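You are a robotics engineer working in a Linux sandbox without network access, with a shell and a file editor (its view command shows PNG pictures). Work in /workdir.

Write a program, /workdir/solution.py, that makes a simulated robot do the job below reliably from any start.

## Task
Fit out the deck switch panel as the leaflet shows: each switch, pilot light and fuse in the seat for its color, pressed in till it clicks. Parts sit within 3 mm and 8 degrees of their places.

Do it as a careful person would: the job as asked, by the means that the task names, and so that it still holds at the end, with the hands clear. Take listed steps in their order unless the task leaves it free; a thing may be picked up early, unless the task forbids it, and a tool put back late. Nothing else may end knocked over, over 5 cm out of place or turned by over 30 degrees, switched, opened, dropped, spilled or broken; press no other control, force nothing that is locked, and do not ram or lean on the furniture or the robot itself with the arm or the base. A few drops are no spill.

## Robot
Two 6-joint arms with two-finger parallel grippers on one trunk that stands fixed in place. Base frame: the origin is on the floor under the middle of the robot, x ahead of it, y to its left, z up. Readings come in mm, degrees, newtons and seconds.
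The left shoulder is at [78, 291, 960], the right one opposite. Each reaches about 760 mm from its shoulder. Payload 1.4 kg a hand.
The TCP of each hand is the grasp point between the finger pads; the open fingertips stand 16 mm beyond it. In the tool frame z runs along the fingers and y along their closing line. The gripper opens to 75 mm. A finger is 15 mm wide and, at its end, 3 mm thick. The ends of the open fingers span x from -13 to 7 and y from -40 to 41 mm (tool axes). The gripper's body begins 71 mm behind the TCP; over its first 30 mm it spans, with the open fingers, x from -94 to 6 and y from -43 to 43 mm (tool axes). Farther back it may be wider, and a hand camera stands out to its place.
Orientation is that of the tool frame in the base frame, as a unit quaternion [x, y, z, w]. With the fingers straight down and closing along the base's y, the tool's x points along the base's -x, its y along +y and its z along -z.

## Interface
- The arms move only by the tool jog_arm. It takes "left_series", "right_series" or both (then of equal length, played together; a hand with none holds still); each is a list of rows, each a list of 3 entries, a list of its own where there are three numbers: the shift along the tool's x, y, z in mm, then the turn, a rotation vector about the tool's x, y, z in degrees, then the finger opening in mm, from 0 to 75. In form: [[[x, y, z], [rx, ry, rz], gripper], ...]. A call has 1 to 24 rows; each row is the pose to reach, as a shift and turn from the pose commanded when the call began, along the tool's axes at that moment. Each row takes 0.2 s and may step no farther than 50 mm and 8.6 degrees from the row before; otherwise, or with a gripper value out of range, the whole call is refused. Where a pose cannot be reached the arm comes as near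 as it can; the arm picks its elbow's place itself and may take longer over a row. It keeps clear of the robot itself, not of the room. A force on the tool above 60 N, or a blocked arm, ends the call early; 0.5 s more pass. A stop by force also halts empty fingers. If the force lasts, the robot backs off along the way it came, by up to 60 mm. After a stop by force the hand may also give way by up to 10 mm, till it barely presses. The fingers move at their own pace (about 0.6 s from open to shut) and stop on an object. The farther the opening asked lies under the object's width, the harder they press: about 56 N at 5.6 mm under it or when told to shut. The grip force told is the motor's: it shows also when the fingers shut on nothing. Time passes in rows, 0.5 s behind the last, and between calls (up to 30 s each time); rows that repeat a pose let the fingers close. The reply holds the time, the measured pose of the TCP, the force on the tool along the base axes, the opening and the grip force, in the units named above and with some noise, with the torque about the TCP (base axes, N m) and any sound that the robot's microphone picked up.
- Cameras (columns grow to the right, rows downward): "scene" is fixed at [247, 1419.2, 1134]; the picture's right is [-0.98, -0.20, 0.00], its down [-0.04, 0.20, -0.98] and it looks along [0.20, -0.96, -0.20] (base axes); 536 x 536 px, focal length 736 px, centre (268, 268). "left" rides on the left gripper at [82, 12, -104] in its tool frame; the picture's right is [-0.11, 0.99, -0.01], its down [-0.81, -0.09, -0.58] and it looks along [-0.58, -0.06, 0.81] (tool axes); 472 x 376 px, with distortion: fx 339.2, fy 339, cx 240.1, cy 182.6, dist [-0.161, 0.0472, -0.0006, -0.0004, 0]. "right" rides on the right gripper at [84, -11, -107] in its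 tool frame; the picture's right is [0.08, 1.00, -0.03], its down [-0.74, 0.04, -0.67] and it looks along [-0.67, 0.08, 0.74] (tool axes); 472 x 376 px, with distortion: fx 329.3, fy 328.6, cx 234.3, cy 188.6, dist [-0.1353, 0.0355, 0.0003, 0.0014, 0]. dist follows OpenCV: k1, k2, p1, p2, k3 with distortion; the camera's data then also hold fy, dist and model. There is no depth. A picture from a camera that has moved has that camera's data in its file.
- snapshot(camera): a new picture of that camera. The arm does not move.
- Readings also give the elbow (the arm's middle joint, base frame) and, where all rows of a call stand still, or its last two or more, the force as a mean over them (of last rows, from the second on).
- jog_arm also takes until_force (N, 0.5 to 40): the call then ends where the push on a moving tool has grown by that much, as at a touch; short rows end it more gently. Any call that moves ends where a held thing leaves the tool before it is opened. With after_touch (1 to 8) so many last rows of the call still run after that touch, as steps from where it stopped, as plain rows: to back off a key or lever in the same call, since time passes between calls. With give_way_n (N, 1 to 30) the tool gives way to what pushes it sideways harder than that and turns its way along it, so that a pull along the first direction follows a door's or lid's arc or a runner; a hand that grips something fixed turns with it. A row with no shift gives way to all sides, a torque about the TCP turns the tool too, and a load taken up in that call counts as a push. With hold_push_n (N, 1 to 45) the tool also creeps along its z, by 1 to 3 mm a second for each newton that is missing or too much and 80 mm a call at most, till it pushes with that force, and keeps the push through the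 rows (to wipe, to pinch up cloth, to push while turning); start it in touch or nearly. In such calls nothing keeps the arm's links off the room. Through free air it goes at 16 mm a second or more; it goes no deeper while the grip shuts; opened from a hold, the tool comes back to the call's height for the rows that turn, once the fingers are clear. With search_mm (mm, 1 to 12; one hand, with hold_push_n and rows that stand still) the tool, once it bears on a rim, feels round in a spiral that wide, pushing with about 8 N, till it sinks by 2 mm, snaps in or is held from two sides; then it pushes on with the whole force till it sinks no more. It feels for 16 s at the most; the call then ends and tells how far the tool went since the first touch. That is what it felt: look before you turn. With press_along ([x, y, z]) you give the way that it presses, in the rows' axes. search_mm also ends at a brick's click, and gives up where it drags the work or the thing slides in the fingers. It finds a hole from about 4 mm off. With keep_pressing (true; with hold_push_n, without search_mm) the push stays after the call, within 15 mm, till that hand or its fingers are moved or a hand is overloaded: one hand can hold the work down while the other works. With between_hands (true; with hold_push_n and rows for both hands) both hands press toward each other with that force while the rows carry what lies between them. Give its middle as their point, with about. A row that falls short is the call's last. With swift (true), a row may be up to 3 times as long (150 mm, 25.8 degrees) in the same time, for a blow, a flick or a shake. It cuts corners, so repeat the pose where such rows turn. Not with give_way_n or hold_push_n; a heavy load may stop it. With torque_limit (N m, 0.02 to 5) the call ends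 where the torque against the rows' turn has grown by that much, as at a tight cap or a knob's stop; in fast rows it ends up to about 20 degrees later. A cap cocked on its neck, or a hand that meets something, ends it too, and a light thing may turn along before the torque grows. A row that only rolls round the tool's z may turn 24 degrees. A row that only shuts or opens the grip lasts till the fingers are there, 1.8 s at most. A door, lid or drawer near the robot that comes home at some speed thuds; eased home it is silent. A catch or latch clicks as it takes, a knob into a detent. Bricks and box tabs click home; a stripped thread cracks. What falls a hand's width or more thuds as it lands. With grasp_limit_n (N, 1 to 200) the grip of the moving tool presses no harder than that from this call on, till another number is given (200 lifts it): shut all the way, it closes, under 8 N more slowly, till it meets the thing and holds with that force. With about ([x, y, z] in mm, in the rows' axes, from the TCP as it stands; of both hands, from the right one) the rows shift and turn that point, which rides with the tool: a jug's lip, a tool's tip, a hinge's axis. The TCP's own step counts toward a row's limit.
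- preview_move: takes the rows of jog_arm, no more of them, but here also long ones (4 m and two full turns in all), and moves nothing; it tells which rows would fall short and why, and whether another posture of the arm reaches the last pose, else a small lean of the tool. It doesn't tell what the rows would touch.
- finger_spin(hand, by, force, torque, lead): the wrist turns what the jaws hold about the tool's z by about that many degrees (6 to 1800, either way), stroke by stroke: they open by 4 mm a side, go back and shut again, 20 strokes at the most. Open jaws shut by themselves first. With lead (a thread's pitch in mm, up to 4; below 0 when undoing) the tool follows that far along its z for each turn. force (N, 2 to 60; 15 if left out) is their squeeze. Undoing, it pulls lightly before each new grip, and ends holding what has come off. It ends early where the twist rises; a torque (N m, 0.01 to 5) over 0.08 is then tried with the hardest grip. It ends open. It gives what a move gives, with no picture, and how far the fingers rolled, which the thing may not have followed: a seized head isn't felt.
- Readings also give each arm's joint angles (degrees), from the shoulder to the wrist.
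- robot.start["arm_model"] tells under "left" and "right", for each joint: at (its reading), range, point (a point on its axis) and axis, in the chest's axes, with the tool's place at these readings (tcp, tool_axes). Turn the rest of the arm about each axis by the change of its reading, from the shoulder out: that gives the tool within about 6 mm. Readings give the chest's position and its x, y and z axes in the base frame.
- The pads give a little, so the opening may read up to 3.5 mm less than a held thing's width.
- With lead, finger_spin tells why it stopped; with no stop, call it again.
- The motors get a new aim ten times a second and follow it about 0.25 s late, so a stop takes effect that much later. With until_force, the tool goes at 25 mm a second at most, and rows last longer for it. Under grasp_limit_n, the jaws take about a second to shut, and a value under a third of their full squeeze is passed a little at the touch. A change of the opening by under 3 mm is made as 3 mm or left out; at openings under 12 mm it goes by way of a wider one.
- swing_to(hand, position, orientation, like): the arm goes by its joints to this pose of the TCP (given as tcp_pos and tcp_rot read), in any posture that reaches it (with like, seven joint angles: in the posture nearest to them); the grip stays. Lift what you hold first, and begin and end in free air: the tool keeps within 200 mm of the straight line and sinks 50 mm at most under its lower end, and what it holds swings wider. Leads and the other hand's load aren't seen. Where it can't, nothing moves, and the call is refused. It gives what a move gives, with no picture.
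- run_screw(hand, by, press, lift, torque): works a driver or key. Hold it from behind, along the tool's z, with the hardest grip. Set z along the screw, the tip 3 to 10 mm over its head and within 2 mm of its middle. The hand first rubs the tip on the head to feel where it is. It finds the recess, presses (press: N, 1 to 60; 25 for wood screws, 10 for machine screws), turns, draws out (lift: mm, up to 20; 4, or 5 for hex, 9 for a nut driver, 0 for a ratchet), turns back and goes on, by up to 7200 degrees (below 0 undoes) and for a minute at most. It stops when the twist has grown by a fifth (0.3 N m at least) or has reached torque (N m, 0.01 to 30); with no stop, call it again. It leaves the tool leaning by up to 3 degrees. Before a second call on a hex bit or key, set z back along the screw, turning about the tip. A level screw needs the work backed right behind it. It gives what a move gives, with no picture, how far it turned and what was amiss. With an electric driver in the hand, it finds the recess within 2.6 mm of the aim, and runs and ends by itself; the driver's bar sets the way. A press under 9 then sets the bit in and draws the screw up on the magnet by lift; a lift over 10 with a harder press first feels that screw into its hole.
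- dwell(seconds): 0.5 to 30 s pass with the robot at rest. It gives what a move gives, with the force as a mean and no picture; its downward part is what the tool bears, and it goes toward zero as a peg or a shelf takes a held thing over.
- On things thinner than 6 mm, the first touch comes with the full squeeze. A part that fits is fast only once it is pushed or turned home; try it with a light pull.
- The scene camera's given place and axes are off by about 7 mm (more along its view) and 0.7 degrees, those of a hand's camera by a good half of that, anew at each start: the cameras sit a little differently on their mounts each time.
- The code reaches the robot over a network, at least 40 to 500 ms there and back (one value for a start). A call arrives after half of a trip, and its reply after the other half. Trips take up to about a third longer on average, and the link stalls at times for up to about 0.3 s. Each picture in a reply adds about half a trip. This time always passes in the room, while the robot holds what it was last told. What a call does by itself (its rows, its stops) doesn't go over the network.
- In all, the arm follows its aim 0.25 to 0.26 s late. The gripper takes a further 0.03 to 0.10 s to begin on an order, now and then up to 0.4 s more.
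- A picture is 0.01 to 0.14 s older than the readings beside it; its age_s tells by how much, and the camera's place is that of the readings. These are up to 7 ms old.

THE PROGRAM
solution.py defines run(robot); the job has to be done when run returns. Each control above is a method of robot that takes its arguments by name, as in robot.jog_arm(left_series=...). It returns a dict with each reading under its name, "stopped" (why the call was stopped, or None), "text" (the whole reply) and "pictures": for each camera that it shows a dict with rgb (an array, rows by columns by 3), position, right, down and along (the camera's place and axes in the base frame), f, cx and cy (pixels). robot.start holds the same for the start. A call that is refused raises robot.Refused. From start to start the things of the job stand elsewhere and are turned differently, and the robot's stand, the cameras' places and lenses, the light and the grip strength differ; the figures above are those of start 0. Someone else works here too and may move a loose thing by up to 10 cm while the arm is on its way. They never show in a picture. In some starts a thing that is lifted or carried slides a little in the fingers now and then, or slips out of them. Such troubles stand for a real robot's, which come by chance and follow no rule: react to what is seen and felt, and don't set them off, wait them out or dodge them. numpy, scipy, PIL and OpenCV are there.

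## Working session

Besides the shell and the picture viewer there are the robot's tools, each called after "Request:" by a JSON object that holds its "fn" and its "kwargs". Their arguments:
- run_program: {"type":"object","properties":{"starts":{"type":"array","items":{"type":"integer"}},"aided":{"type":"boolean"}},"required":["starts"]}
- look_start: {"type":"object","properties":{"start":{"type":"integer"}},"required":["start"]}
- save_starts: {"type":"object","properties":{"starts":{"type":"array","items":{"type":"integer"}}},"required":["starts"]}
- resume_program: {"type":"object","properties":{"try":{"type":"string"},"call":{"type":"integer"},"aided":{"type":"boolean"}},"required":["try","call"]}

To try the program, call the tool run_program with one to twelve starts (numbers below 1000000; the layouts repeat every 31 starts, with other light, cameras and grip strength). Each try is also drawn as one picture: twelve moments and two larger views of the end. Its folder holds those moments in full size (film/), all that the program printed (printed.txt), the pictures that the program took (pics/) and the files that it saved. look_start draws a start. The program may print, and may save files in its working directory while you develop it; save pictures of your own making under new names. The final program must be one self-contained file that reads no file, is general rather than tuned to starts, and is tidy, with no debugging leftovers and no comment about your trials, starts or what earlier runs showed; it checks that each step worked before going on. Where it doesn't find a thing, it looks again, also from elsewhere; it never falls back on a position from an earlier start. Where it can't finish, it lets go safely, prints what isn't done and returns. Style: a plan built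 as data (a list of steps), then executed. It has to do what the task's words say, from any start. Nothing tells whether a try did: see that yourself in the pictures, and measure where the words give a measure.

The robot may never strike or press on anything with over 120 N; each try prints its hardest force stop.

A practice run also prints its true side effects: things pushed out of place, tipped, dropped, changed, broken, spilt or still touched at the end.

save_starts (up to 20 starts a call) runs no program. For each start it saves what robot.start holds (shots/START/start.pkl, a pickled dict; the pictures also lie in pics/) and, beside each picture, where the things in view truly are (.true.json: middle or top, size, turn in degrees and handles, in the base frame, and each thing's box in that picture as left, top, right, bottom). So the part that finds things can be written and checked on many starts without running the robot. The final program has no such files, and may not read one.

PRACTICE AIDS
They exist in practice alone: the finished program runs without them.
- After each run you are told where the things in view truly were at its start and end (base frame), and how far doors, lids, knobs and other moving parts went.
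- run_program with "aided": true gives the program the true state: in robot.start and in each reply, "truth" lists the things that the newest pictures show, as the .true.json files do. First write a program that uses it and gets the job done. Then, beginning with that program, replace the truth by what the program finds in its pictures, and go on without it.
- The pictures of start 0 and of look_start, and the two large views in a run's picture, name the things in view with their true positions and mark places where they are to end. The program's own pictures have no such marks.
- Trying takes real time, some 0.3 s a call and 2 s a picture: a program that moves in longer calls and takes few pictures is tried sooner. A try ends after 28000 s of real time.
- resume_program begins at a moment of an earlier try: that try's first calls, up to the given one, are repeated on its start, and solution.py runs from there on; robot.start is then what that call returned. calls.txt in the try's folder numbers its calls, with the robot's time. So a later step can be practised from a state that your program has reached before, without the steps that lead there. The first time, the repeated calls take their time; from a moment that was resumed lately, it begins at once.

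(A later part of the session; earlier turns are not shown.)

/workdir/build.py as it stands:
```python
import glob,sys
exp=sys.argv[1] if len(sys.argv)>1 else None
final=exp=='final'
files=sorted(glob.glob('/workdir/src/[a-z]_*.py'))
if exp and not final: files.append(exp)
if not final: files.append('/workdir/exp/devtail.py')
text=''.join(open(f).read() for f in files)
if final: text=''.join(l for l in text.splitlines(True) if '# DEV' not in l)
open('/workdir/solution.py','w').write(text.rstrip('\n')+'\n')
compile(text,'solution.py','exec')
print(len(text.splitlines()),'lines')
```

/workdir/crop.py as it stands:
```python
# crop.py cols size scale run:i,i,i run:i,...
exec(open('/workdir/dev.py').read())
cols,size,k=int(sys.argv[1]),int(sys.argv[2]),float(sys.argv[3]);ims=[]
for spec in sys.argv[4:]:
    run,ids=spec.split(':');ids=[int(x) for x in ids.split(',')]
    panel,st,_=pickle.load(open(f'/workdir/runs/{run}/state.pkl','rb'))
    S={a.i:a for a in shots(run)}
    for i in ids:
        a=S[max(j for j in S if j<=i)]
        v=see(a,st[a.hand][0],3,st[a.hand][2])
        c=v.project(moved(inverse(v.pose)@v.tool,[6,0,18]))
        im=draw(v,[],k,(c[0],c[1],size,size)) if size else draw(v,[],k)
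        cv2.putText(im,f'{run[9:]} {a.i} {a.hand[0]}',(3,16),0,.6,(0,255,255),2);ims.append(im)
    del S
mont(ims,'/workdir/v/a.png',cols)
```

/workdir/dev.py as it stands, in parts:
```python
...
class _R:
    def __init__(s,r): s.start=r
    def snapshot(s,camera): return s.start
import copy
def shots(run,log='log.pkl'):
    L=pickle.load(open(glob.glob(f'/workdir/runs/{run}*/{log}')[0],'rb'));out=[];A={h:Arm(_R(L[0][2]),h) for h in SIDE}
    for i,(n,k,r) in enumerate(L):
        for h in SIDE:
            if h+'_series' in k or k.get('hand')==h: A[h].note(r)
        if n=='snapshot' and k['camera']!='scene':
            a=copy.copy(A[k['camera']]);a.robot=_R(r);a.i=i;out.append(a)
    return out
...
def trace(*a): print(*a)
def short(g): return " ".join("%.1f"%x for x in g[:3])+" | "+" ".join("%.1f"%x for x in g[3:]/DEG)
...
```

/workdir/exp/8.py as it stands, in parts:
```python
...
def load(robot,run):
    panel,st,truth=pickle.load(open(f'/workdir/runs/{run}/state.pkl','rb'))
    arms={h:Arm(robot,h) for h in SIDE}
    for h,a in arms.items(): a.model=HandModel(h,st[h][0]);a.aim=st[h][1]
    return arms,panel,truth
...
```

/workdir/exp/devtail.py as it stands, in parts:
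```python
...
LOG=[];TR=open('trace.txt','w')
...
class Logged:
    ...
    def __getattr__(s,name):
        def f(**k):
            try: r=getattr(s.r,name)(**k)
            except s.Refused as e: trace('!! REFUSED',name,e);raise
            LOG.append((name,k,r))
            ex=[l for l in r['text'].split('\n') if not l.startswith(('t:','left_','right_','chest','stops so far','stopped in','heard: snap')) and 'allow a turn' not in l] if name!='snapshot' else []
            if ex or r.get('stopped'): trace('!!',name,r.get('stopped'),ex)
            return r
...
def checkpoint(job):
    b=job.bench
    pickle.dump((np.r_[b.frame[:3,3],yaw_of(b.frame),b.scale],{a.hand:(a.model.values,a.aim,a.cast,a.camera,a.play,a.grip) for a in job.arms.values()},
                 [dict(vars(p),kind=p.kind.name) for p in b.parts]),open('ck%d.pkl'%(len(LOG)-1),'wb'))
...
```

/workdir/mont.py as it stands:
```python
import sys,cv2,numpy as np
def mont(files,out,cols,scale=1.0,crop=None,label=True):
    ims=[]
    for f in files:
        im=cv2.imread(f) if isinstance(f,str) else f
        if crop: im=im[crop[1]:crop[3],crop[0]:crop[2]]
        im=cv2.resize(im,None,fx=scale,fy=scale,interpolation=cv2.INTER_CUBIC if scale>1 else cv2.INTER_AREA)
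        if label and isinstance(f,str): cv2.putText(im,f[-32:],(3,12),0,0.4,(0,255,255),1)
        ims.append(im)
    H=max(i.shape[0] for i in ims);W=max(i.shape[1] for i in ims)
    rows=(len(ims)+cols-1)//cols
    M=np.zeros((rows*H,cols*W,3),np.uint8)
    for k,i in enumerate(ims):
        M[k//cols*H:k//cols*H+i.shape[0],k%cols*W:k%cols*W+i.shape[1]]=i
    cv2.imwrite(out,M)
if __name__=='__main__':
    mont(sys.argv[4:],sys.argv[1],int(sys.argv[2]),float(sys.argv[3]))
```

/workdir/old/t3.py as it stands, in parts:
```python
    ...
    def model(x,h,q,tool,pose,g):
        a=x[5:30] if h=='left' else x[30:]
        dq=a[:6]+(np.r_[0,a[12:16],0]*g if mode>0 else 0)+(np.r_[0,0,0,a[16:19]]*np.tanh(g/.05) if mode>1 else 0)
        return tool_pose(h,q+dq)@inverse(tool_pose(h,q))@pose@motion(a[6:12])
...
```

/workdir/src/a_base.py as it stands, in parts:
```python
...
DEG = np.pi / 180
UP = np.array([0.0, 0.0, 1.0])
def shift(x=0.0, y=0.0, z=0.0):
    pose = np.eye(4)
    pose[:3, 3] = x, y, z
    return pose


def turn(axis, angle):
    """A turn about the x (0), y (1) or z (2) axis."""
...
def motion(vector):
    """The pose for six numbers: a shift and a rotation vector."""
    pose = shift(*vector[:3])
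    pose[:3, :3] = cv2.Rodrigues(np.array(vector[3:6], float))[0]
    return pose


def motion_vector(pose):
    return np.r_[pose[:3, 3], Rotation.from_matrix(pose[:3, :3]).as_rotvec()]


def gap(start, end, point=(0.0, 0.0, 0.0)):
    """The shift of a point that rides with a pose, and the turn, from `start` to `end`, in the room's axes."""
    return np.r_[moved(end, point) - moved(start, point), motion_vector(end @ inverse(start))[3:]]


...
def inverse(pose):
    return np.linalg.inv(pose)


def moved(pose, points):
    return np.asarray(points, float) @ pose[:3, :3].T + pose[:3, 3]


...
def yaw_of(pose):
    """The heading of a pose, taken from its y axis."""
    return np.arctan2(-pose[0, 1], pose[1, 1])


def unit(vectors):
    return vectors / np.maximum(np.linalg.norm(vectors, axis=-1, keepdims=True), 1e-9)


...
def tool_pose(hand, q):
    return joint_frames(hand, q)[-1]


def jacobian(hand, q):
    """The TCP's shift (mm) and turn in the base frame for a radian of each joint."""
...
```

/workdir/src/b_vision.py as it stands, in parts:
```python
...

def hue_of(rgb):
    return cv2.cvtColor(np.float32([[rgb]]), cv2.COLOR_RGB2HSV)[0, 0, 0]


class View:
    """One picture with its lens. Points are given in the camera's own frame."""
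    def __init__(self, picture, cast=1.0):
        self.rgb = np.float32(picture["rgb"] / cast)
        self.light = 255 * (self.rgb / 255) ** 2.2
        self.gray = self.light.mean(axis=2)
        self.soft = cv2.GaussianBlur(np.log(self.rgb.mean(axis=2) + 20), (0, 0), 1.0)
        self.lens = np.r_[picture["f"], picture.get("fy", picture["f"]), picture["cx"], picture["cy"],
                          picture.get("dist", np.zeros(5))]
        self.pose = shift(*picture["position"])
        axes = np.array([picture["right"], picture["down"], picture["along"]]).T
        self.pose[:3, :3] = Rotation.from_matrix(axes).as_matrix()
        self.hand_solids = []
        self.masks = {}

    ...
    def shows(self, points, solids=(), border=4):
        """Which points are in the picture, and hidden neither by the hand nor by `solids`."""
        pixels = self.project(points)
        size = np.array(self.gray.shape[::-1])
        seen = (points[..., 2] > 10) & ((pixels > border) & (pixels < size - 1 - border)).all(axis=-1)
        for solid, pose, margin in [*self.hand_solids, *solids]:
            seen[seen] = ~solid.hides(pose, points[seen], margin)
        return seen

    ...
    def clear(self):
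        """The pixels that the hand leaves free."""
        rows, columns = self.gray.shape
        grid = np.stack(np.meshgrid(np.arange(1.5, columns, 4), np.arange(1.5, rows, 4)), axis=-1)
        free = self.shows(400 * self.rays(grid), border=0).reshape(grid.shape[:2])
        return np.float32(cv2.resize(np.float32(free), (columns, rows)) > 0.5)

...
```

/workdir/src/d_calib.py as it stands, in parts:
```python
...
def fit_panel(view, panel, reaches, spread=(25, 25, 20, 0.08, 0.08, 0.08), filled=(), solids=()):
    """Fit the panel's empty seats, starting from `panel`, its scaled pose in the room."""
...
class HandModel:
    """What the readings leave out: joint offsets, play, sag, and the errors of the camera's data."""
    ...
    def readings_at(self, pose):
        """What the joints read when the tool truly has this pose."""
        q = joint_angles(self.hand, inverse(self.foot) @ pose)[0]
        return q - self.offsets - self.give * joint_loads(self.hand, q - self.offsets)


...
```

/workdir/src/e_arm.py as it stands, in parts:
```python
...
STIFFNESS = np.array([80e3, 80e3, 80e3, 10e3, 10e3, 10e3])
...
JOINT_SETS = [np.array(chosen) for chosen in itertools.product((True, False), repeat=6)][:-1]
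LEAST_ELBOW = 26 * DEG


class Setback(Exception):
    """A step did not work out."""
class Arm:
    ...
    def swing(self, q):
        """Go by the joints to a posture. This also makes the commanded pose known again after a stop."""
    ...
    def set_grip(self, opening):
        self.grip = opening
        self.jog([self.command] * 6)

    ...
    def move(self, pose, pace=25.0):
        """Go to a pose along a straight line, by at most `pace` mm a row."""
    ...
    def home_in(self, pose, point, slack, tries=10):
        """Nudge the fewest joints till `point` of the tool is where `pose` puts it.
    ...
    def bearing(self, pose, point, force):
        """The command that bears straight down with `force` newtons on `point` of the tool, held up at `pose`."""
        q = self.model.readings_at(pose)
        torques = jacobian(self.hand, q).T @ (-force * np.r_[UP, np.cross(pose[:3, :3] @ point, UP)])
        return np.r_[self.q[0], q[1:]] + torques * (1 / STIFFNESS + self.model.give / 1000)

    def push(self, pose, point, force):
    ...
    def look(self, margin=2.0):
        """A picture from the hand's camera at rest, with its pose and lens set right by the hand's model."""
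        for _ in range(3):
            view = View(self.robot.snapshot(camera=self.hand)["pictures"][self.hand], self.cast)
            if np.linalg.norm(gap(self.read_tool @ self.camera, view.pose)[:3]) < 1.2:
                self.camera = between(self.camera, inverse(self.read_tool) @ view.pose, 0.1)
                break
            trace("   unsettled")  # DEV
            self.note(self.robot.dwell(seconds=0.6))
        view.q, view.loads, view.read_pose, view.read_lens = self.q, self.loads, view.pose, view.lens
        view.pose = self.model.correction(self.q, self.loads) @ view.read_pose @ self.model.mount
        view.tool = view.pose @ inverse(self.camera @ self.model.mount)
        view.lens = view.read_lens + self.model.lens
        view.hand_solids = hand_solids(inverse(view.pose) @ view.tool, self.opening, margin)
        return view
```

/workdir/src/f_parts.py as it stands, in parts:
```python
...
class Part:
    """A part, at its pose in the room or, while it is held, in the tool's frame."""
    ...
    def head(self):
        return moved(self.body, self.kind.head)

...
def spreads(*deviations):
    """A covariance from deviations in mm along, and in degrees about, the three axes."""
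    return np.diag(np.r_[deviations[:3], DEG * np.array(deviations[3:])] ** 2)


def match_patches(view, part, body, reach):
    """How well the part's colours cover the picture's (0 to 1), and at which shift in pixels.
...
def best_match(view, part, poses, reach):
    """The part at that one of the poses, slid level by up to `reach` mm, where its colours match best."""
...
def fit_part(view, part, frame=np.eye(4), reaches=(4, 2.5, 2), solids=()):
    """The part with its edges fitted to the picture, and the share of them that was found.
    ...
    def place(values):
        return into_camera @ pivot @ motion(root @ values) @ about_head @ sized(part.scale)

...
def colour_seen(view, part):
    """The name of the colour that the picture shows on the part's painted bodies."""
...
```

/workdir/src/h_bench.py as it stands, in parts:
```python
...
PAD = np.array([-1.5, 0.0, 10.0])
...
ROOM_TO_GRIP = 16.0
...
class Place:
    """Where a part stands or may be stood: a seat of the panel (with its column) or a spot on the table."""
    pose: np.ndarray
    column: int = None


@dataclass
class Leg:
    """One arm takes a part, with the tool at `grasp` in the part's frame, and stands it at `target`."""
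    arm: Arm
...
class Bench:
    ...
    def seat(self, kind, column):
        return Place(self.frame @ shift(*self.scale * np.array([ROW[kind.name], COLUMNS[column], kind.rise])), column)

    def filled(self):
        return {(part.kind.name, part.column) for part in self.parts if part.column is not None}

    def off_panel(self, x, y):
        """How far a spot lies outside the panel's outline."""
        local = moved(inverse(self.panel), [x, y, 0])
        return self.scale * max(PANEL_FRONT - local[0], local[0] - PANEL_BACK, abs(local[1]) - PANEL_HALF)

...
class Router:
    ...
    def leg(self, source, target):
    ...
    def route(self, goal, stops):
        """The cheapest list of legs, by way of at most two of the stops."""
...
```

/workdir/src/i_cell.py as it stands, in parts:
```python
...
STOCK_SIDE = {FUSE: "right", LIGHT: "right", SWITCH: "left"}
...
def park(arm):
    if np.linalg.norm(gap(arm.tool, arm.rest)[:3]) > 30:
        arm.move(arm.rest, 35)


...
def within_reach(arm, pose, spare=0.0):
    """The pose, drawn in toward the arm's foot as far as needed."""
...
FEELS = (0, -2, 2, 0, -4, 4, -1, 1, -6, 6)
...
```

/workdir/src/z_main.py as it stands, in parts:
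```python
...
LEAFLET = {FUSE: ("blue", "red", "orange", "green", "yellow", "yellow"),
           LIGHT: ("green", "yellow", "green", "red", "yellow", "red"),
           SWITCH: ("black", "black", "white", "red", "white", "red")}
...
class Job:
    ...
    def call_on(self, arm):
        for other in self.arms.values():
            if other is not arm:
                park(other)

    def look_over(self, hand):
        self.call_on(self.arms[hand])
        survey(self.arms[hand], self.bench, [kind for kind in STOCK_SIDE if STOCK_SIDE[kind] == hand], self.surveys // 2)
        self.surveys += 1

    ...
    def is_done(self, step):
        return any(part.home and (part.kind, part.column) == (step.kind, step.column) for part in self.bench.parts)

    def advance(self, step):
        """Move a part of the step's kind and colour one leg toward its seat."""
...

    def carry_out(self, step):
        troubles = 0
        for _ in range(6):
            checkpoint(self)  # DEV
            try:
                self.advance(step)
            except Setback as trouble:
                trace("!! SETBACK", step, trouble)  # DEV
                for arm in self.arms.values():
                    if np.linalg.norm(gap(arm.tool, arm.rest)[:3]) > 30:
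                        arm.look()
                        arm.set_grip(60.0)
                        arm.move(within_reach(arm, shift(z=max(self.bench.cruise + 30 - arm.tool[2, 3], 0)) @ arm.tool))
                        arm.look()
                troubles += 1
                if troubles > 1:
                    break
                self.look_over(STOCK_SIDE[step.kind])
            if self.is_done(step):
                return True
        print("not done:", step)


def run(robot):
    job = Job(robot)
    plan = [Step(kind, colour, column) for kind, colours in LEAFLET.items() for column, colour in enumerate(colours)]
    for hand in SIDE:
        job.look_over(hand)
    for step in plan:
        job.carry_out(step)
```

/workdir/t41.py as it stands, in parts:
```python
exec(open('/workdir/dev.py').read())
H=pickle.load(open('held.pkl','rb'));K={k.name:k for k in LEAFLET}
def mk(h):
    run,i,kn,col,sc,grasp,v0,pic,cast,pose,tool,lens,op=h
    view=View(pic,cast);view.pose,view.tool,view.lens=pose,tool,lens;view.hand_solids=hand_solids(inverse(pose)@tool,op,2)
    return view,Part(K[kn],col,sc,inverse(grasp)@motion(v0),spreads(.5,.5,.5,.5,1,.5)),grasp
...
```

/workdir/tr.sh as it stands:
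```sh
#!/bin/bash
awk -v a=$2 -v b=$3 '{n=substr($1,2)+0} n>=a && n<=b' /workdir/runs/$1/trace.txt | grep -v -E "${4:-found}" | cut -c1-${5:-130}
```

View /workdir/v/a.png

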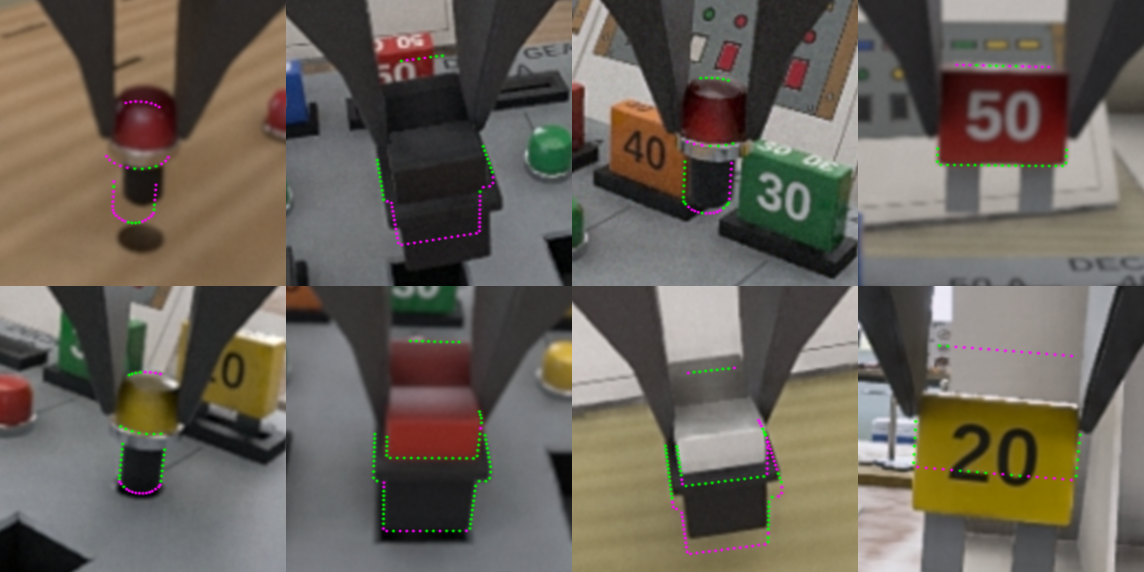

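```bash
cd /workdir && ./tr.sh 029_start8 1245 1290; ./tr.sh 029_start5 1150 1180; python crop.py 4 150 1.9 029_start8:1265,1268,1273 029_start5:1168
```

```text
#1245 black switch in seat 2 [493.9 520.3 748.5] [('left', 18, 19, 1)]
#1248    part 1.00 0.90 0.5 -1.0 -0.9 | -0.0 0.0 0.1
#1250    part 1.00 0.86 0.7 -0.2 -0.2 | 0.0 0.0 0.1
#1252    part 0.99 0.83 -0.2 -0.4 0.1 | -0.0 0.0 0.0
#1263    unsettled
#1265    part 0.97 0.84 0.2 0.4 0.0 | -0.0 0.1 0.1
#1265   at part 9 4.9 0.2 2.8 | -0.3 0.2 -0.1
#1268    held 0.78 w 18.3 4.2 0.7 -2.3 | 0.3 -0.1 0.3
#1273    held 0.99 w 18.3 4.2 0.7 -2.3 | 0.6 -0.3 0.4
#1273    panel 0.99 134 0.2 0.0 -0.4 | 0.0 -0.1 0.0
#1275    held 0.94 w 18.3 4.2 0.6 -2.3 | 0.9 -0.4 0.4
#1275    panel 0.98 101 0.0 -0.0 -0.7 | 0.0 -0.1 0.0
#1285   hover 0 9 1.3 -0.9 19.0 | 0.2 1.7 -0.2
#1286    down 7.1 -2.6 18.7 | -0.4 -0.7 0.1 [2.2 0.1 3.1]
#1287    push 6 6.7 -2.9 17.2 | -0.2 0.4 -0.0 [-1.8  1.4  3.7] False
#1290    held 0.86 w 18.3 4.3 0.4 -2.3 | 0.9 -0.4 0.5
#1290    panel 0.99 95 0.4 -0.1 0.5 | 0.0 -0.1 0.0
#1150 white switch in seat 3 [602.2 304.1 756.1] [('left', 20, 18, 2)]
#1153    part 0.90 0.83 -0.1 2.3 0.2 | -0.0 0.0 0.1
#1155    part 0.91 0.88 -0.1 -0.7 0.4 | -0.0 0.1 0.1
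#1157    part 0.95 0.75 0.2 0.7 -0.1 | -0.1 0.1 -0.1
#1168    part 0.95 0.76 0.1 -0.2 0.2 | -0.0 -0.0 0.1
#1168   at part 9 1.8 -0.5 -0.5 | 0.1 0.9 0.2
#1171    held 0.55 w 17.9 -4.2 -0.3 -3.1 | 0.0 0.6 -0.0
#1171    !! REFIT 0.98 -1.2 -0.4 -1.2 | -0.6 -0.5 0.2
#1175    held 0.98 w 17.9 -1.3 -0.4 -1.1 | -0.9 -0.6 0.3
#1175    panel 0.97 151 -0.2 -0.1 0.0 | 0.0 -0.0 -0.0
#1177    held 0.89 w 17.8 -1.4 -0.3 -1.0 | -0.9 -0.7 0.3
#1177    panel 0.98 128 -0.3 -0.3 -0.4 | 0.1 -0.0 -0.1
```

View /workdir/v/a.png

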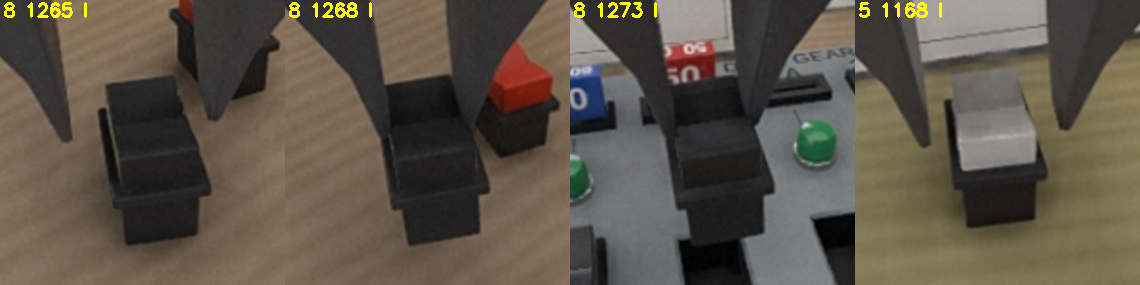

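```bash
cd /workdir && cp -r src src_029 && python - <<'E'
import re
def sub(path,old,new,count=1):
    t=open(path).read();assert old in t,(path,old);open(path,'w').write(t.replace(old,new,count))
# vision
sub('src/b_vision.py','''def hue_of(rgb):
    return cv2.cvtColor(np.float32([[rgb]]), cv2.COLOR_RGB2HSV)[0, 0, 0]


''','')
sub('src/b_vision.py','self.hand_solids = []','self.screens = []    # what stands in the way: (solid, pose, margin)')
sub('src/b_vision.py','hidden neither by the hand nor by `solids`','hidden neither by its screens nor by `solids`')
sub('src/b_vision.py','[*self.hand_solids, *solids]','[*self.screens, *solids]')
sub('src/b_vision.py','The pixels that the hand leaves free.','The pixels that the screens leave free.')
sub('src/e_arm.py','view.hand_solids = hand_solids','view.screens = hand_solids')
sub('src/e_arm.py','''        """The command that bears straight down with `force` newtons on `point` of the tool, held up at `pose`."""
        q = self.model.readings_at(pose)
        torques = jacobian(self.hand, q).T @ (-force * np.r_[UP, np.cross(pose[:3, :3] @ point, UP)])
        return np.r_[self.q[0], q[1:]] + torques * (1 / STIFFNESS + self.model.give / 1000)
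''','''        """The command that bears down with `force` newtons on `point` of the tool, held up at `pose`.

        Where that would wind the wrist up too far, the push slants a little toward the fingers' own line."""
        q = np.r_[self.q[0], self.model.readings_at(pose)[1:]]
        for slant in np.linspace(0, MOST_SLANT, 8):
            push = force * (slant * unit(pose[:3, 2] * [1, 1, 0]) - UP)
            torques = jacobian(self.hand, q).T @ np.r_[push, np.cross(pose[:3, :3] @ point, push)]
            goal = q + torques * (1 / STIFFNESS + self.model.give / 1000)
            wind = np.linalg.norm(gap(tool_pose(self.hand, q), tool_pose(self.hand, goal))[3:])
            if wind < MOST_WIND:
                break
        self.wound = round(slant, 2), round(wind / DEG)  # DEV
        return goal
''')
sub('src/e_arm.py','LEAST_ELBOW = 26 * DEG\n','LEAST_ELBOW = 26 * DEG\nMOST_WIND, MOST_SLANT = 44 * DEG, 0.35\n')
t=open('src/i_cell.py').read()
t=t[:t.index('FEELS = ')]+'''FEELS = (0, -2, 2, 0, -4, 4, -1, 1)
PRESSES = (11, 16, 22, 28, 33, 37, 41, 45, 49)
SLIDES = (-1.5, 1.5, 3, 4.5, 6, 7.5, 9, 10.5, 12, 14)


def fit_merit(view, part, frame=np.eye(4)):
    """The part fitted to the picture, with a merit for its edges and its colours of up to 1 each."""
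    seen, share = fit_part(view, part, frame)
    return replace(seen, merit=share + match_patches(view, seen, inverse(view.pose) @ frame @ seen.body, 1)[0])


class Carry:
    """One leg of a part's route."""

    def __init__(self, bench, part, leg):
        self.bench, self.part, self.leg, self.arm = bench, part, leg, leg.arm
        self.target = leg.target
        self.held = None            # the part in the tool's frame
        self.fix = np.eye(4)        # from where the panel is reckoned to where this hand last saw it
        self.landing = np.zeros(2)  # how far beside its place the part is reckoned to be, once it has touched down
        self.depth = -part.kind.foot * part.scale

    def aloft(self, tool, back=0.0):
        """A pose at cruising height over a tool pose, `back` mm short of it."""
        pose = shift(*turn(2, yaw_of(tool))[:2, 0] * -back, max(self.bench.cruise - tool[2, 3], 0)) @ tool
        return within_reach(self.arm, pose)

    def sight_panel(self, view):
        back = inverse(view.pose)
        solids = [(part.kind.hull, back @ part.body, 2.0) for part in self.bench.parts if part.column is not None]
        if self.held:
            solids.append((self.held.kind.hull, back @ view.tool @ self.held.body, 2.0))
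        fit = fit_panel(view, self.fix @ self.bench.panel, (6, 4, 2, 2), (1.2, 1.2, 1.2, 0.003, 0.003, 0.003),
                        self.bench.filled(), solids)
        if fit.share > 0.6 and fit.matched > 12:
            self.fix = view.pose @ fit.pose @ inverse(self.bench.panel)
        trace("   panel %.2f %d" % (fit.share, fit.seen), short(gap(self.target.pose, self.fix @ self.target.pose)))  # DEV

    def sight_part(self, first=False):
        """Look whether the part still stands where it did, and refine its pose."""
        view, part = self.arm.look(), self.part
        view.screens += self.bench.in_front(view, part)
        guess = replace(part, doubt=part.doubt + spreads(0.6, 0.6, 0.4, 0.1, 0.1, 0.3))
        if part.column is not None:
            self.sight_panel(view)
            seat = self.fix @ self.bench.seat(part.kind, part.column).pose
            guess = replace(part, pose=shift(*gap(part.pose, seat)[:2]) @ part.pose, doubt=spreads(0.3, 0.5, 1.5, 1, 1, 1.5))
        elif first:
            guess = best_match(view, replace(part, doubt=spreads(4, 4, 1.5, 0.3, 0.3, 4)), [part.pose], 10)
        seen = max((fit_merit(view, replace(guess, pose=shift(z=z) @ guess.pose)) for z in ((0, -1.5, 1.5) if first else (0,))),
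                   key=lambda fitted: fitted.merit)
        trace("   part %.2f" % seen.merit, short(gap(part.pose, seen.pose)))  # DEV
        if seen.merit < (1.0 if first else 0.5) or (first and colour_seen(view, seen) != part.colour):
            raise Setback("the part is not where it was")
        if seen.merit >= 1.0:
            part.pose, part.doubt = seen.pose, seen.doubt

    def holds(self):
        return self.held is not None and abs(self.arm.opening - self.leg.width - 1.5) < 6.5

    def sight_held(self, view):
        """Check that the part is still in the fingers, and whether it has slid in them."""
        if not self.holds():
            raise Setback("the part is not in the fingers")
        guess = replace(self.held, doubt=self.held.doubt + spreads(0.3, 0.2, 0.3, 0.1, 0.5, 0.1))

        def slide(fitted):
            return np.linalg.norm(fitted.head - guess.head)

        fits = [fit_merit(view, guess, view.tool)]
        if fits[0].merit < 1.6:
            down = view.tool[2, :3] * [-1, 0, -1]
            fits += [fit_merit(view, replace(guess, pose=shift(*way * down) @ guess.pose), view.tool) for way in SLIDES]
        self.held = max(fits, key=lambda fitted: fitted.merit - min(0.06 * slide(fitted), 0.3))
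        if slide(self.held) > 3:
            trace("   !! SLID %.1f" % slide(self.held), [round(float(f.merit), 2) for f in fits])  # DEV
            self.held = fit_merit(view, replace(self.held, doubt=spreads(0.7, 0.3, 0.7, 0.3, 3, 0.3)), view.tool)
        trace("   held %.2f w %.1f" % (self.held.merit, self.arm.opening), short(gap(self.arm.tool @ inverse(self.leg.grasp), self.arm.tool @ self.held.pose)))  # DEV

    def take(self):
        arm, part, grasp = self.arm, self.part, self.leg.grasp
        arm.grip = self.leg.width + 34
        arm.move(self.aloft(part.pose @ grasp, 50), 35)
        arm.move(within_reach(arm, shift(*turn(2, yaw_of(part.pose @ grasp))[:2, 0] * -35, 60) @ part.pose @ grasp))
        self.sight_part(first=True)
        arm.grip = self.leg.width + ROOM_TO_GRIP
        arm.move(shift(z=26) @ part.pose @ grasp, 15)
        self.sight_part()
        arm.move(shift(z=1) @ part.pose @ grasp, 6)
        self.sight_part()
        arm.home_in(part.pose @ grasp, PAD, (0.9, 0.8, 1.5))
        self.sight_part()
        trace("  at part", arm.tries, short(gap(part.pose @ grasp, arm.tool, PAD)))  # DEV
        arm.set_grip(0.0)
        free = np.array([1, 0, 1, 0, 1, 0])
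        into_tool = np.kron(np.eye(2), arm.tool[:3, :3].T) * free[:, None]
        self.held = replace(part, pose=motion(free * motion_vector(inverse(arm.tool) @ part.pose @ grasp)) @ inverse(grasp),
                            doubt=into_tool @ part.doubt @ into_tool.T + spreads(0.3, 0.5, 0.3, 0.5, 1, 0.5),
                            sunk=False, column=None)
        if not self.holds():
            raise Setback("the fingers missed the part")
        self.bench.parts.remove(part)

    def lift(self):
        self.arm.move(shift(z=self.depth + 10) @ self.arm.tool, 6)
        self.sight_held(self.arm.look())
        self.arm.move(self.aloft(self.arm.tool), 15)

    def over_target(self, height, ahead=0.0):
        """The tool's pose that holds the part `height` over its place."""
        tool = self.fix @ shift(z=height) @ self.target.pose @ inverse(self.held.pose)
        return shift(*turn(2, yaw_of(tool))[:2, 0] * ahead) @ tool

    @property
    def offset(self):
        """Where the held part is, from its place."""
        return gap(self.fix @ self.target.pose, self.arm.tool @ self.held.pose)

    def inspect(self):
        view = self.arm.look()
        self.sight_held(view)
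        if self.target.column is not None:
            self.sight_panel(view)

    def bear_down(self, how, height, force):
        how(shift(*self.landing) @ self.over_target(height), self.held.pose[:3, 3], force)
        trace("   " + how.__name__, force, self.arm.wound, short(self.offset), self.arm.force, self.arm.clicked)  # DEV

    def enter(self):
        """Lower the part's foot into its hole; where it lands on the rim, try a little before and beyond."""
        arm = self.arm
        for ahead in FEELS:
            arm.move(self.over_target(self.depth + 5, ahead), 6)
            self.inspect()
            arm.home_in(self.over_target(self.depth + 3, ahead), moved(self.held.pose, -self.depth * UP), (0.6, 1.2, 1.5))
            trace("  hover", ahead, arm.tries, short(self.offset))  # DEV
            arm.move(self.over_target(self.depth - 6, ahead), 2.5)
            trace("   down", short(self.offset), arm.force)  # DEV
            self.landing = self.offset[:2]
            for force, least in ((6, -9), (11, 2)):
                if least < self.depth - self.offset[2] < 5:
                    self.bear_down(arm.push, self.offset[2], force)
            if self.depth - self.offset[2] >= 5:
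                return
            arm.move(shift(z=self.depth + 3 - self.offset[2]) @ arm.tool, 4)
        raise Setback("the part does not go into its hole")

    def deliver(self):
        """Carry the part to its place and lower it till it is borne there."""
        arm, self.fix = self.arm, np.eye(4)
        arm.move(self.aloft(self.over_target(0)))
        arm.move(within_reach(arm, self.over_target(self.depth + 24)), 15)
        self.inspect()
        if self.target.hole:
            self.enter()
        arm.move(shift(*self.offset[:2]) @ self.over_target(0), 3)
        trace("   lowered", short(self.offset), arm.force)  # DEV

    def settle(self):
        self.landing = self.offset[:2]
        self.bear_down(self.arm.push, 0, 3)

    def press(self):
        """Press ever harder till the part clicks."""
        for force in PRESSES:
            if self.arm.clicked:
                return
            try:
                self.bear_down(self.arm.stroke, 0, force)
            except Setback:
                return

    def let_go(self):
        arm, target = self.arm, self.target
        if self.holds():
            proud = 0 if arm.clicked or not target.hole else max(self.offset[2], 0)
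            self.bear_down(arm.push, proud, 0)
            self.bench.parts.append(replace(self.held, pose=shift(z=proud) @ target.pose, doubt=spreads(2, 2, 1, 0.3, 0.3, 2),
                                            column=target.column, sunk=target.hole, home=arm.clicked))
        self.held = None
        arm.set_grip(max(arm.grip, self.leg.width + ROOM_TO_GRIP))
        arm.move(within_reach(arm, shift(z=26) @ arm.tool, -1), 6)
        arm.move(self.aloft(arm.tool, 20))

    def transfer(self):
        """Take the part to its place; if that fails with the part still in hand, put it back."""
        try:
            self.lift()
            self.deliver()
        except Setback as trouble:
            if not self.holds():
                raise
            trace("!! PUT BACK", trouble)  # DEV
            self.target = Place(self.part.pose, self.part.column, self.part.sunk)
            self.lift()
            self.deliver()

    def run(self, last):
        try:
            self.take()
            self.arm.clicked = False
            if self.part.column is None or self.part.column != self.target.column:
                self.transfer()
            self.settle()
            if last and self.target is self.leg.target:
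                self.press()
        finally:
            self.let_go()


'''
open('src/i_cell.py','w').write(t)
sub('src/h_bench.py','''    column: int = None


@dataclass
class Leg''','''    column: int = None
    hole: bool = False


@dataclass
class Leg''')
sub('src/h_bench.py','kind.rise])), column)','kind.rise])), column, True)')
sub('src/h_bench.py','''    def off_panel(self, x, y):''','''    def in_front(self, view, part):
        """The parts that may hide some of `part` in a picture, as screens."""
        back = inverse(view.pose)

        def distance(each):
            return np.linalg.norm(moved(back, each.head))

        return [(other.kind.hull, back @ other.body, 1.5) for other in self.parts if distance(other) < distance(part)]

    def off_panel(self, x, y):''')
sub('src/z_main.py','''            if other is not arm:
                park(other)
''','''            if other is not arm:
                park(other)
        arm.swing(arm.q)
''')
sub('src/i_cell.py','''> 30:
        arm.move(arm.rest, 35)''','''> 30:
        arm.swing(arm.q)
        arm.move(arm.rest, 35)''')
t=open('src/z_main.py').read()
a=t.index('    def carry_out');b=t.index('def run(robot)')
t=t[:a]+'''    def carry_out(self, step):
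        troubles = 0
        for _ in range(7):
            checkpoint(self)  # DEV
            try:
                self.advance(step)
            except Setback as trouble:
                trace("!! SETBACK", step, trouble)  # DEV
                troubles += 1
                if troubles > 2:
                    break
                self.look_over(STOCK_SIDE[step.kind])
            if self.is_done(step):
                return True
        print("not done:", step)


'''+t[b:]
open('src/z_main.py','w').write(t)
E
sed -i 's/view.hand_solids=/view.screens=/' t41.py
cat > t43.py <<'E'
exec(open('/workdir/dev.py').read())
K={k.name:k for k in LEAFLET}
def replay(run,ck,pos,ids):
    panel,st,parts=pickle.load(open(f'/workdir/runs/{run}/ck{ck}.pkl','rb'))
    b=Bench(panel);b.parts=[Part(**dict(p,kind=K[p['kind']])) for p in parts]
    part=min(b.parts,key=lambda p:np.hypot(*(p.head[:2]-pos)))
    print(run,ck,part.colour,part.kind.name,part.column)
    c=None
    for n,i in enumerate(j for j in sorted(S) if ck<j<=ids):
        a=S[i];a.model=HandModel(a.hand,st[a.hand][0]);a.cast=st[a.hand][2];a.robot.dwell=lambda seconds,a=a:a.robot.start
        if c is None: c=Carry(b,part,Leg(a,np.eye(4),0,b.seat(part.kind,0),0))
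        c.arm=a
        try: c.sight_part(n==0)
        except Setback as e: print(i,e)
for run,cases in [('029_start12',[(189,(661,-135),201),(221,(661,-135),231),(235,(650,-295),242)]),('029_start8',[(382,(594,184),388),(392,(662,-138),400),(420,(662,-138),427),(779,(606,1),784)]),('029_start5',[(449,(548,169),462),(915,(504,169),920)])]:
    S={a.i:a for a in shots(run)}
    for c in cases: replay(run,*c)
    del S
E
python t43.py
```

```text
029_start12 189 red fuse None
   part 1.82 0.2 0.4 -0.1 | -0.0 0.0 2.4
   part 1.81 -0.2 0.0 0.1 | 0.0 -0.0 0.1
   part 1.31 0.1 0.8 -0.4 | 0.0 -0.0 -0.0
   part 1.29 -0.0 -0.2 1.1 | 0.0 -0.0 0.1
029_start12 221 red fuse None
   part 1.81 -3.4 -1.2 -2.0 | -0.0 -0.0 -1.3
   part 1.84 0.6 -0.1 0.3 | -0.0 0.0 -0.4
   part 1.35 -0.1 -0.3 0.9 | 0.0 -0.0 -0.1
   part 1.29 0.4 0.3 0.5 | -0.0 -0.0 0.1
029_start12 235 orange fuse None
   part 1.84 -2.0 -0.7 0.0 | -0.0 -0.0 -0.1
   part 1.61 0.6 0.4 -0.2 | -0.0 0.0 -0.2
   part 1.15 0.4 0.5 -1.1 | -0.0 0.0 0.2
029_start8 382 red fuse 1
   panel 1.00 328 -0.1 0.2 -0.6 | 0.0 -0.0 -0.0
   part 1.63 0.0 0.3 4.3 | 0.0 -0.3 -0.2
   panel 0.98 197 0.1 0.1 -0.4 | -0.0 -0.0 0.0
   part 1.46 0.2 -0.1 0.4 | -0.1 -0.5 -0.4
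029_start8 392 orange fuse None
   part 1.61 -1.8 0.2 -0.7 | -0.0 -0.0 3.0
   part 1.71 1.1 0.3 -0.8 | -0.0 0.0 0.3
   part 1.33 -0.3 0.4 1.0 | 0.0 -0.0 0.3
029_start8 420 orange fuse None
   part 1.64 -3.1 -1.0 0.0 | -0.0 -0.0 1.9
   part 1.94 1.5 0.5 -1.0 | -0.0 0.0 0.1
   part 1.57 -0.0 -0.3 1.2 | -0.0 -0.0 -0.3
029_start8 779 yellow fuse 5
   panel 0.99 88 -0.5 -0.8 -1.4 | -0.0 0.0 -0.0
   part 0.70 -0.8 -1.1 -0.3 | -0.0 0.2 0.1
782 the part is not where it was
   panel 1.00 59 -0.3 -0.7 -0.6 | -0.1 0.0 -0.0
   part 0.40 -0.5 -1.0 0.4 | -0.1 -0.0 -0.0
784 the part is not where it was
029_start5 449 green light 0
   panel 1.00 242 -0.6 0.6 -0.0 | 0.0 -0.0 -0.0
   part 1.78 -0.5 0.5 1.0 | -0.0 0.1 -0.0
   panel 0.98 178 -0.8 0.3 0.3 | 0.1 -0.0 -0.0
   part 1.79 -0.2 -0.2 0.3 | -0.0 0.0 0.0
   panel 0.99 169 -0.4 0.2 -0.2 | 0.1 -0.0 0.0
   part 1.74 0.3 -0.1 -0.5 | 0.0 0.1 0.0
   panel 0.99 167 -0.2 0.4 0.3 | 0.1 -0.0 0.0
   part 1.77 0.2 0.1 0.5 | 0.0 0.1 0.0
029_start5 915 black switch 0
   panel 0.97 128 -0.4 0.7 -0.4 | 0.0 -0.0 -0.0
   part 1.65 -0.4 0.2 4.0 | -0.3 -0.1 -0.0
   panel 1.00 94 -0.3 0.3 0.1 | 0.0 -0.0 -0.0
   part 1.68 0.1 -0.4 1.7 | -0.2 0.0 -0.4
```

```bash
cd /workdir && ./tr.sh 029_start8 738 758 xxx 110; python - <<'E'
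exec(open('/workdir/dev.py').read())
L=pickle.load(open('/workdir/runs/029_start8/log.pkl','rb'))
for i in range(744,758):
    n,k,r=L[i];print(i,n,len(k.get('right_series',[])),r['right_tcp_pos'],r['right_contact_force'],r['right_gripper_width'],r['right_joint angles'])
n,k,r=L[750]
print(np.array([np.r_[a,b] for a,b,c in k['right_series']]).round(0)[[0,3,6,7,8,9,12,13,14,15]])
E
python crop.py 3 0 0.8 029_start8:735,782,784
```

```text
#741   hover 0 9 3.1 -0.5 13.5 | 0.3 0.6 0.4
#742    down 7.9 0.1 9.7 | 0.2 -0.7 -0.2 [1.2 1.9 1.7]
#743    push 6 6.0 -0.5 6.6 | -0.5 0.7 -0.1 [-3.1 -2.4  5.5] False
#744    lowered 15.0 1.8 9.2 | 0.9 -1.5 -0.2 [2.  1.9 4.1]
#745    push 3 18.2 3.1 7.4 | 0.4 -0.8 -0.2 [-1.8 -0.4  5.1] False
#746    stroke 11 18.5 3.2 7.1 | 0.3 -0.8 -0.0 [-2.7 -0.7  8.5] False
#747    stroke 16 19.5 2.8 7.6 | 0.2 -1.0 -0.1 [-1.5  0.2  7. ] False
#748    stroke 22 13.4 -0.5 -4.8 | -0.8 0.7 0.0 [-2.3 -0.4  5. ] False
#749    stroke 28 3.2 -7.0 -22.4 | -2.1 3.4 0.2 [1.6 1.3 1.7] False
#750 !! jog_arm None ['right hand out of reach, approached as far as the arm can: row 16 (row 16: the arm is s
#751    stroke 33 16.8 -1.2 1.4 | -0.7 -0.2 -0.0 [-0.8  0.3  1.4] False
#752    stroke 37 20.6 0.5 7.8 | -0.1 -1.3 -0.3 [-1.8 -0.9  1.9] False
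#753 !! jog_arm stopped in row 11 (right hand): the arm was blocked; the commanded pose is now the measured on
#755    push 0 16.9 2.4 9.2 | -0.1 -1.0 0.1 [-3.5 -1.7  0.5] False
#756 !! jog_arm None ['heard: thud']
#758 !! SETBACK yellow fuse in seat 6 stopped in row 11 (right hand): the arm was blocked; the commanded pose 
744 jog_arm 11 [619.6, 2.1, 820.7] [2.0, 1.9, 4.1] 27.7 [30.4, 72.2, 0.0, 32.4, 38.5, 104.4, 25.6]
745 jog_arm 6 [622.9, 3.4, 818.9] [-1.8, -0.4, 5.1] 27.7 [30.4, 79.5, 0.0, 17.8, 46.7, 104.4, 25.5]
746 jog_arm 6 [623.1, 3.8, 818.6] [-2.7, -0.7, 8.5] 27.7 [30.4, 80.0, 0.0, 16.8, 47.1, 104.4, 25.3]
747 jog_arm 8 [623.5, 3.8, 819.1] [-1.5, 0.2, 7.0] 27.7 [30.5, 81.1, 0.0, 14.7, 48.0, 104.6, 25.2]
748 jog_arm 10 [618.3, 0.6, 806.6] [-2.3, -0.4, 5.0] 27.7 [30.4, 83.5, 0.0, 11.7, 50.5, 104.5, 25.2]
749 jog_arm 14 [609.2, -5.5, 789.0] [1.6, 1.3, 1.7] 27.7 [30.3, 87.2, 0.0, 7.1, 54.5, 104.1, 25.0]
750 jog_arm 16 [617.5, -0.3, 805.0] [-3.7, -0.9, 9.6] 27.7 [30.4, 85.2, 0.0, 8.5, 52.3, 104.6, 24.9]
751 swing_to 0 [620.1, 2.0, 812.7] [-0.8, 0.3, 1.4] 27.7 [30.5, 84.9, 0.0, 7.8, 52.1, 104.8, 24.9]
752 jog_arm 18 [624.0, 3.5, 819.2] [-1.8, -0.9, 1.9] 27.7 [30.5, 79.6, 0.0, 17.6, 46.5, 105.0, 25.1]
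753 jog_arm 18 [618.5, 2.3, 808.3] [-7.5, -4.9, 1.9] 27.7 [30.8, 74.5, 0.0, 30.3, 39.3, 105.4, 25.0]
754 swing_to 0 [626.5, 5.6, 820.0] [0.7, 1.1, 4.7] 27.7 [30.7, 74.7, 0.0, 28.4, 38.8, 105.5, 24.8]
755 jog_arm 4 [620.7, 4.8, 820.6] [-3.5, -1.7, 0.5] 27.7 [30.7, 77.1, 0.0, 22.4, 44.5, 104.8, 25.1]
756 jog_arm 6 [620.7, 5.0, 817.6] [-1.2, -0.2, -0.4] 44.5 [30.7, 78.3, 0.0, 20.6, 45.2, 104.8, 25.1]
757 jog_arm 11 [615.7, 1.2, 844.4] [1.9, 1.7, 0.2] 44.5 [30.7, 72.7, 0.0, 25.8, 45.6, 104.8, 25.0]
[[ 35. -11.  15.   2.   6.  -1.]
 [138. -48.  41.   8.  22.  -5.]
 [233. -88.  41.  14.  39.  -9.]
 [233. -88.  41.  14.  39.  -9.]
 [233. -88.  41.  14.  39.  -9.]
 [203. -74.  44.  12.  34.  -8.]
 [104. -35.  35.   6.  17.  -4.]
 [ 70. -22.  27.   4.  11.  -3.]
 [ 35. -11.  15.   2.   6.  -1.]
 [  0.   0.  -0.   0.   0.  -0.]]
```

View /workdir/v/a.png

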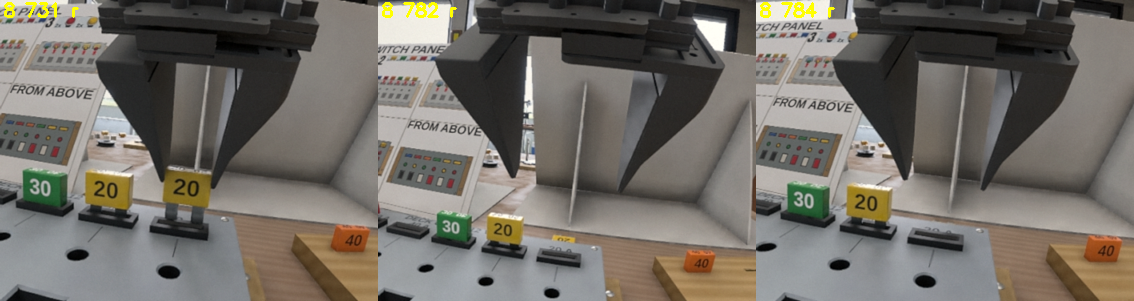

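```bash
cd /workdir && ls runs/029_start20/pics | head -12; ls runs/029_start20/pics | wc -l; du -sh runs/029_start20/pics; python - <<'E'
import pickle,numpy as np,glob
from PIL import Image
L=pickle.load(open('/workdir/runs/029_start20/log.pkl','rb'))
print([(i,n,list(r.get('pictures',{}))) for i,(n,k,r) in enumerate(L[:9])], sum(len(r.get('pictures',{})) for n,k,r in L))
E
```

```text
000_left.json
000_left.png
000_right.json
000_right.png
000_scene.json
000_scene.png
006_left.json
006_left.png
008_left.json
008_left.png
011_left.json
011_left.png
420
45M	runs/029_start20/pics
[(0, 'start', ['scene', 'right', 'left']), (1, 'swing_to', []), (2, 'swing_to', []), (3, 'jog_arm', []), (4, 'jog_arm', []), (5, 'snapshot', ['left']), (6, 'jog_arm', []), (7, 'snapshot', ['left']), (8, 'jog_arm', [])] 210
```

```bash
cd /workdir && python - <<'E'
def sub(path,old,new,count=1):
    t=open(path).read();assert old in t,(path,old);open(path,'w').write(t.replace(old,new,count))
sub('exp/devtail.py',"            LOG.append((name,k,r))\n","            LOG.append((name,k,dict(r,pictures={c:dict(p,rgb=cv2.imencode('.png',np.asarray(p['rgb']))[1].tobytes()) for c,p in r.get('pictures',{}).items()})))\n")
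sub('dev.py',"    def snapshot(s,camera): return s.start\n","""    def snapshot(s,camera):
        p=s.start['pictures'][camera]
        if isinstance(p['rgb'],bytes): p=dict(p,rgb=cv2.imdecode(np.frombuffer(p['rgb'],np.uint8),1))
        return dict(s.start,pictures={camera:p})
    def dwell(s,seconds): return s.start
""")
sub('src/i_cell.py','''            for force, least in ((6, -9), (11, 2)):
                if least < self.depth - self.offset[2] < 5:
                    self.bear_down(arm.push, self.offset[2], force)
            if self.depth - self.offset[2] >= 5:
                return
''','''            for force, least in ((6, -9), (11, 2)):
                if least < self.depth - self.offset[2] < 5 and not self.astray:
                    self.bear_down(arm.push, self.offset[2], force)
            if self.depth - self.offset[2] >= 5 and not self.astray:
                return
''')
sub('src/i_cell.py','''    def inspect(self):''','''    @property
    def astray(self):
        return np.hypot(*self.offset[:2]) > 6.5

    def inspect(self):''')
sub('src/i_cell.py','''            if self.arm.clicked:
                return
            try:''','''            if self.arm.clicked or self.astray:
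                return
            try:''')
E
python build.py
```

```text
1586 lines
```

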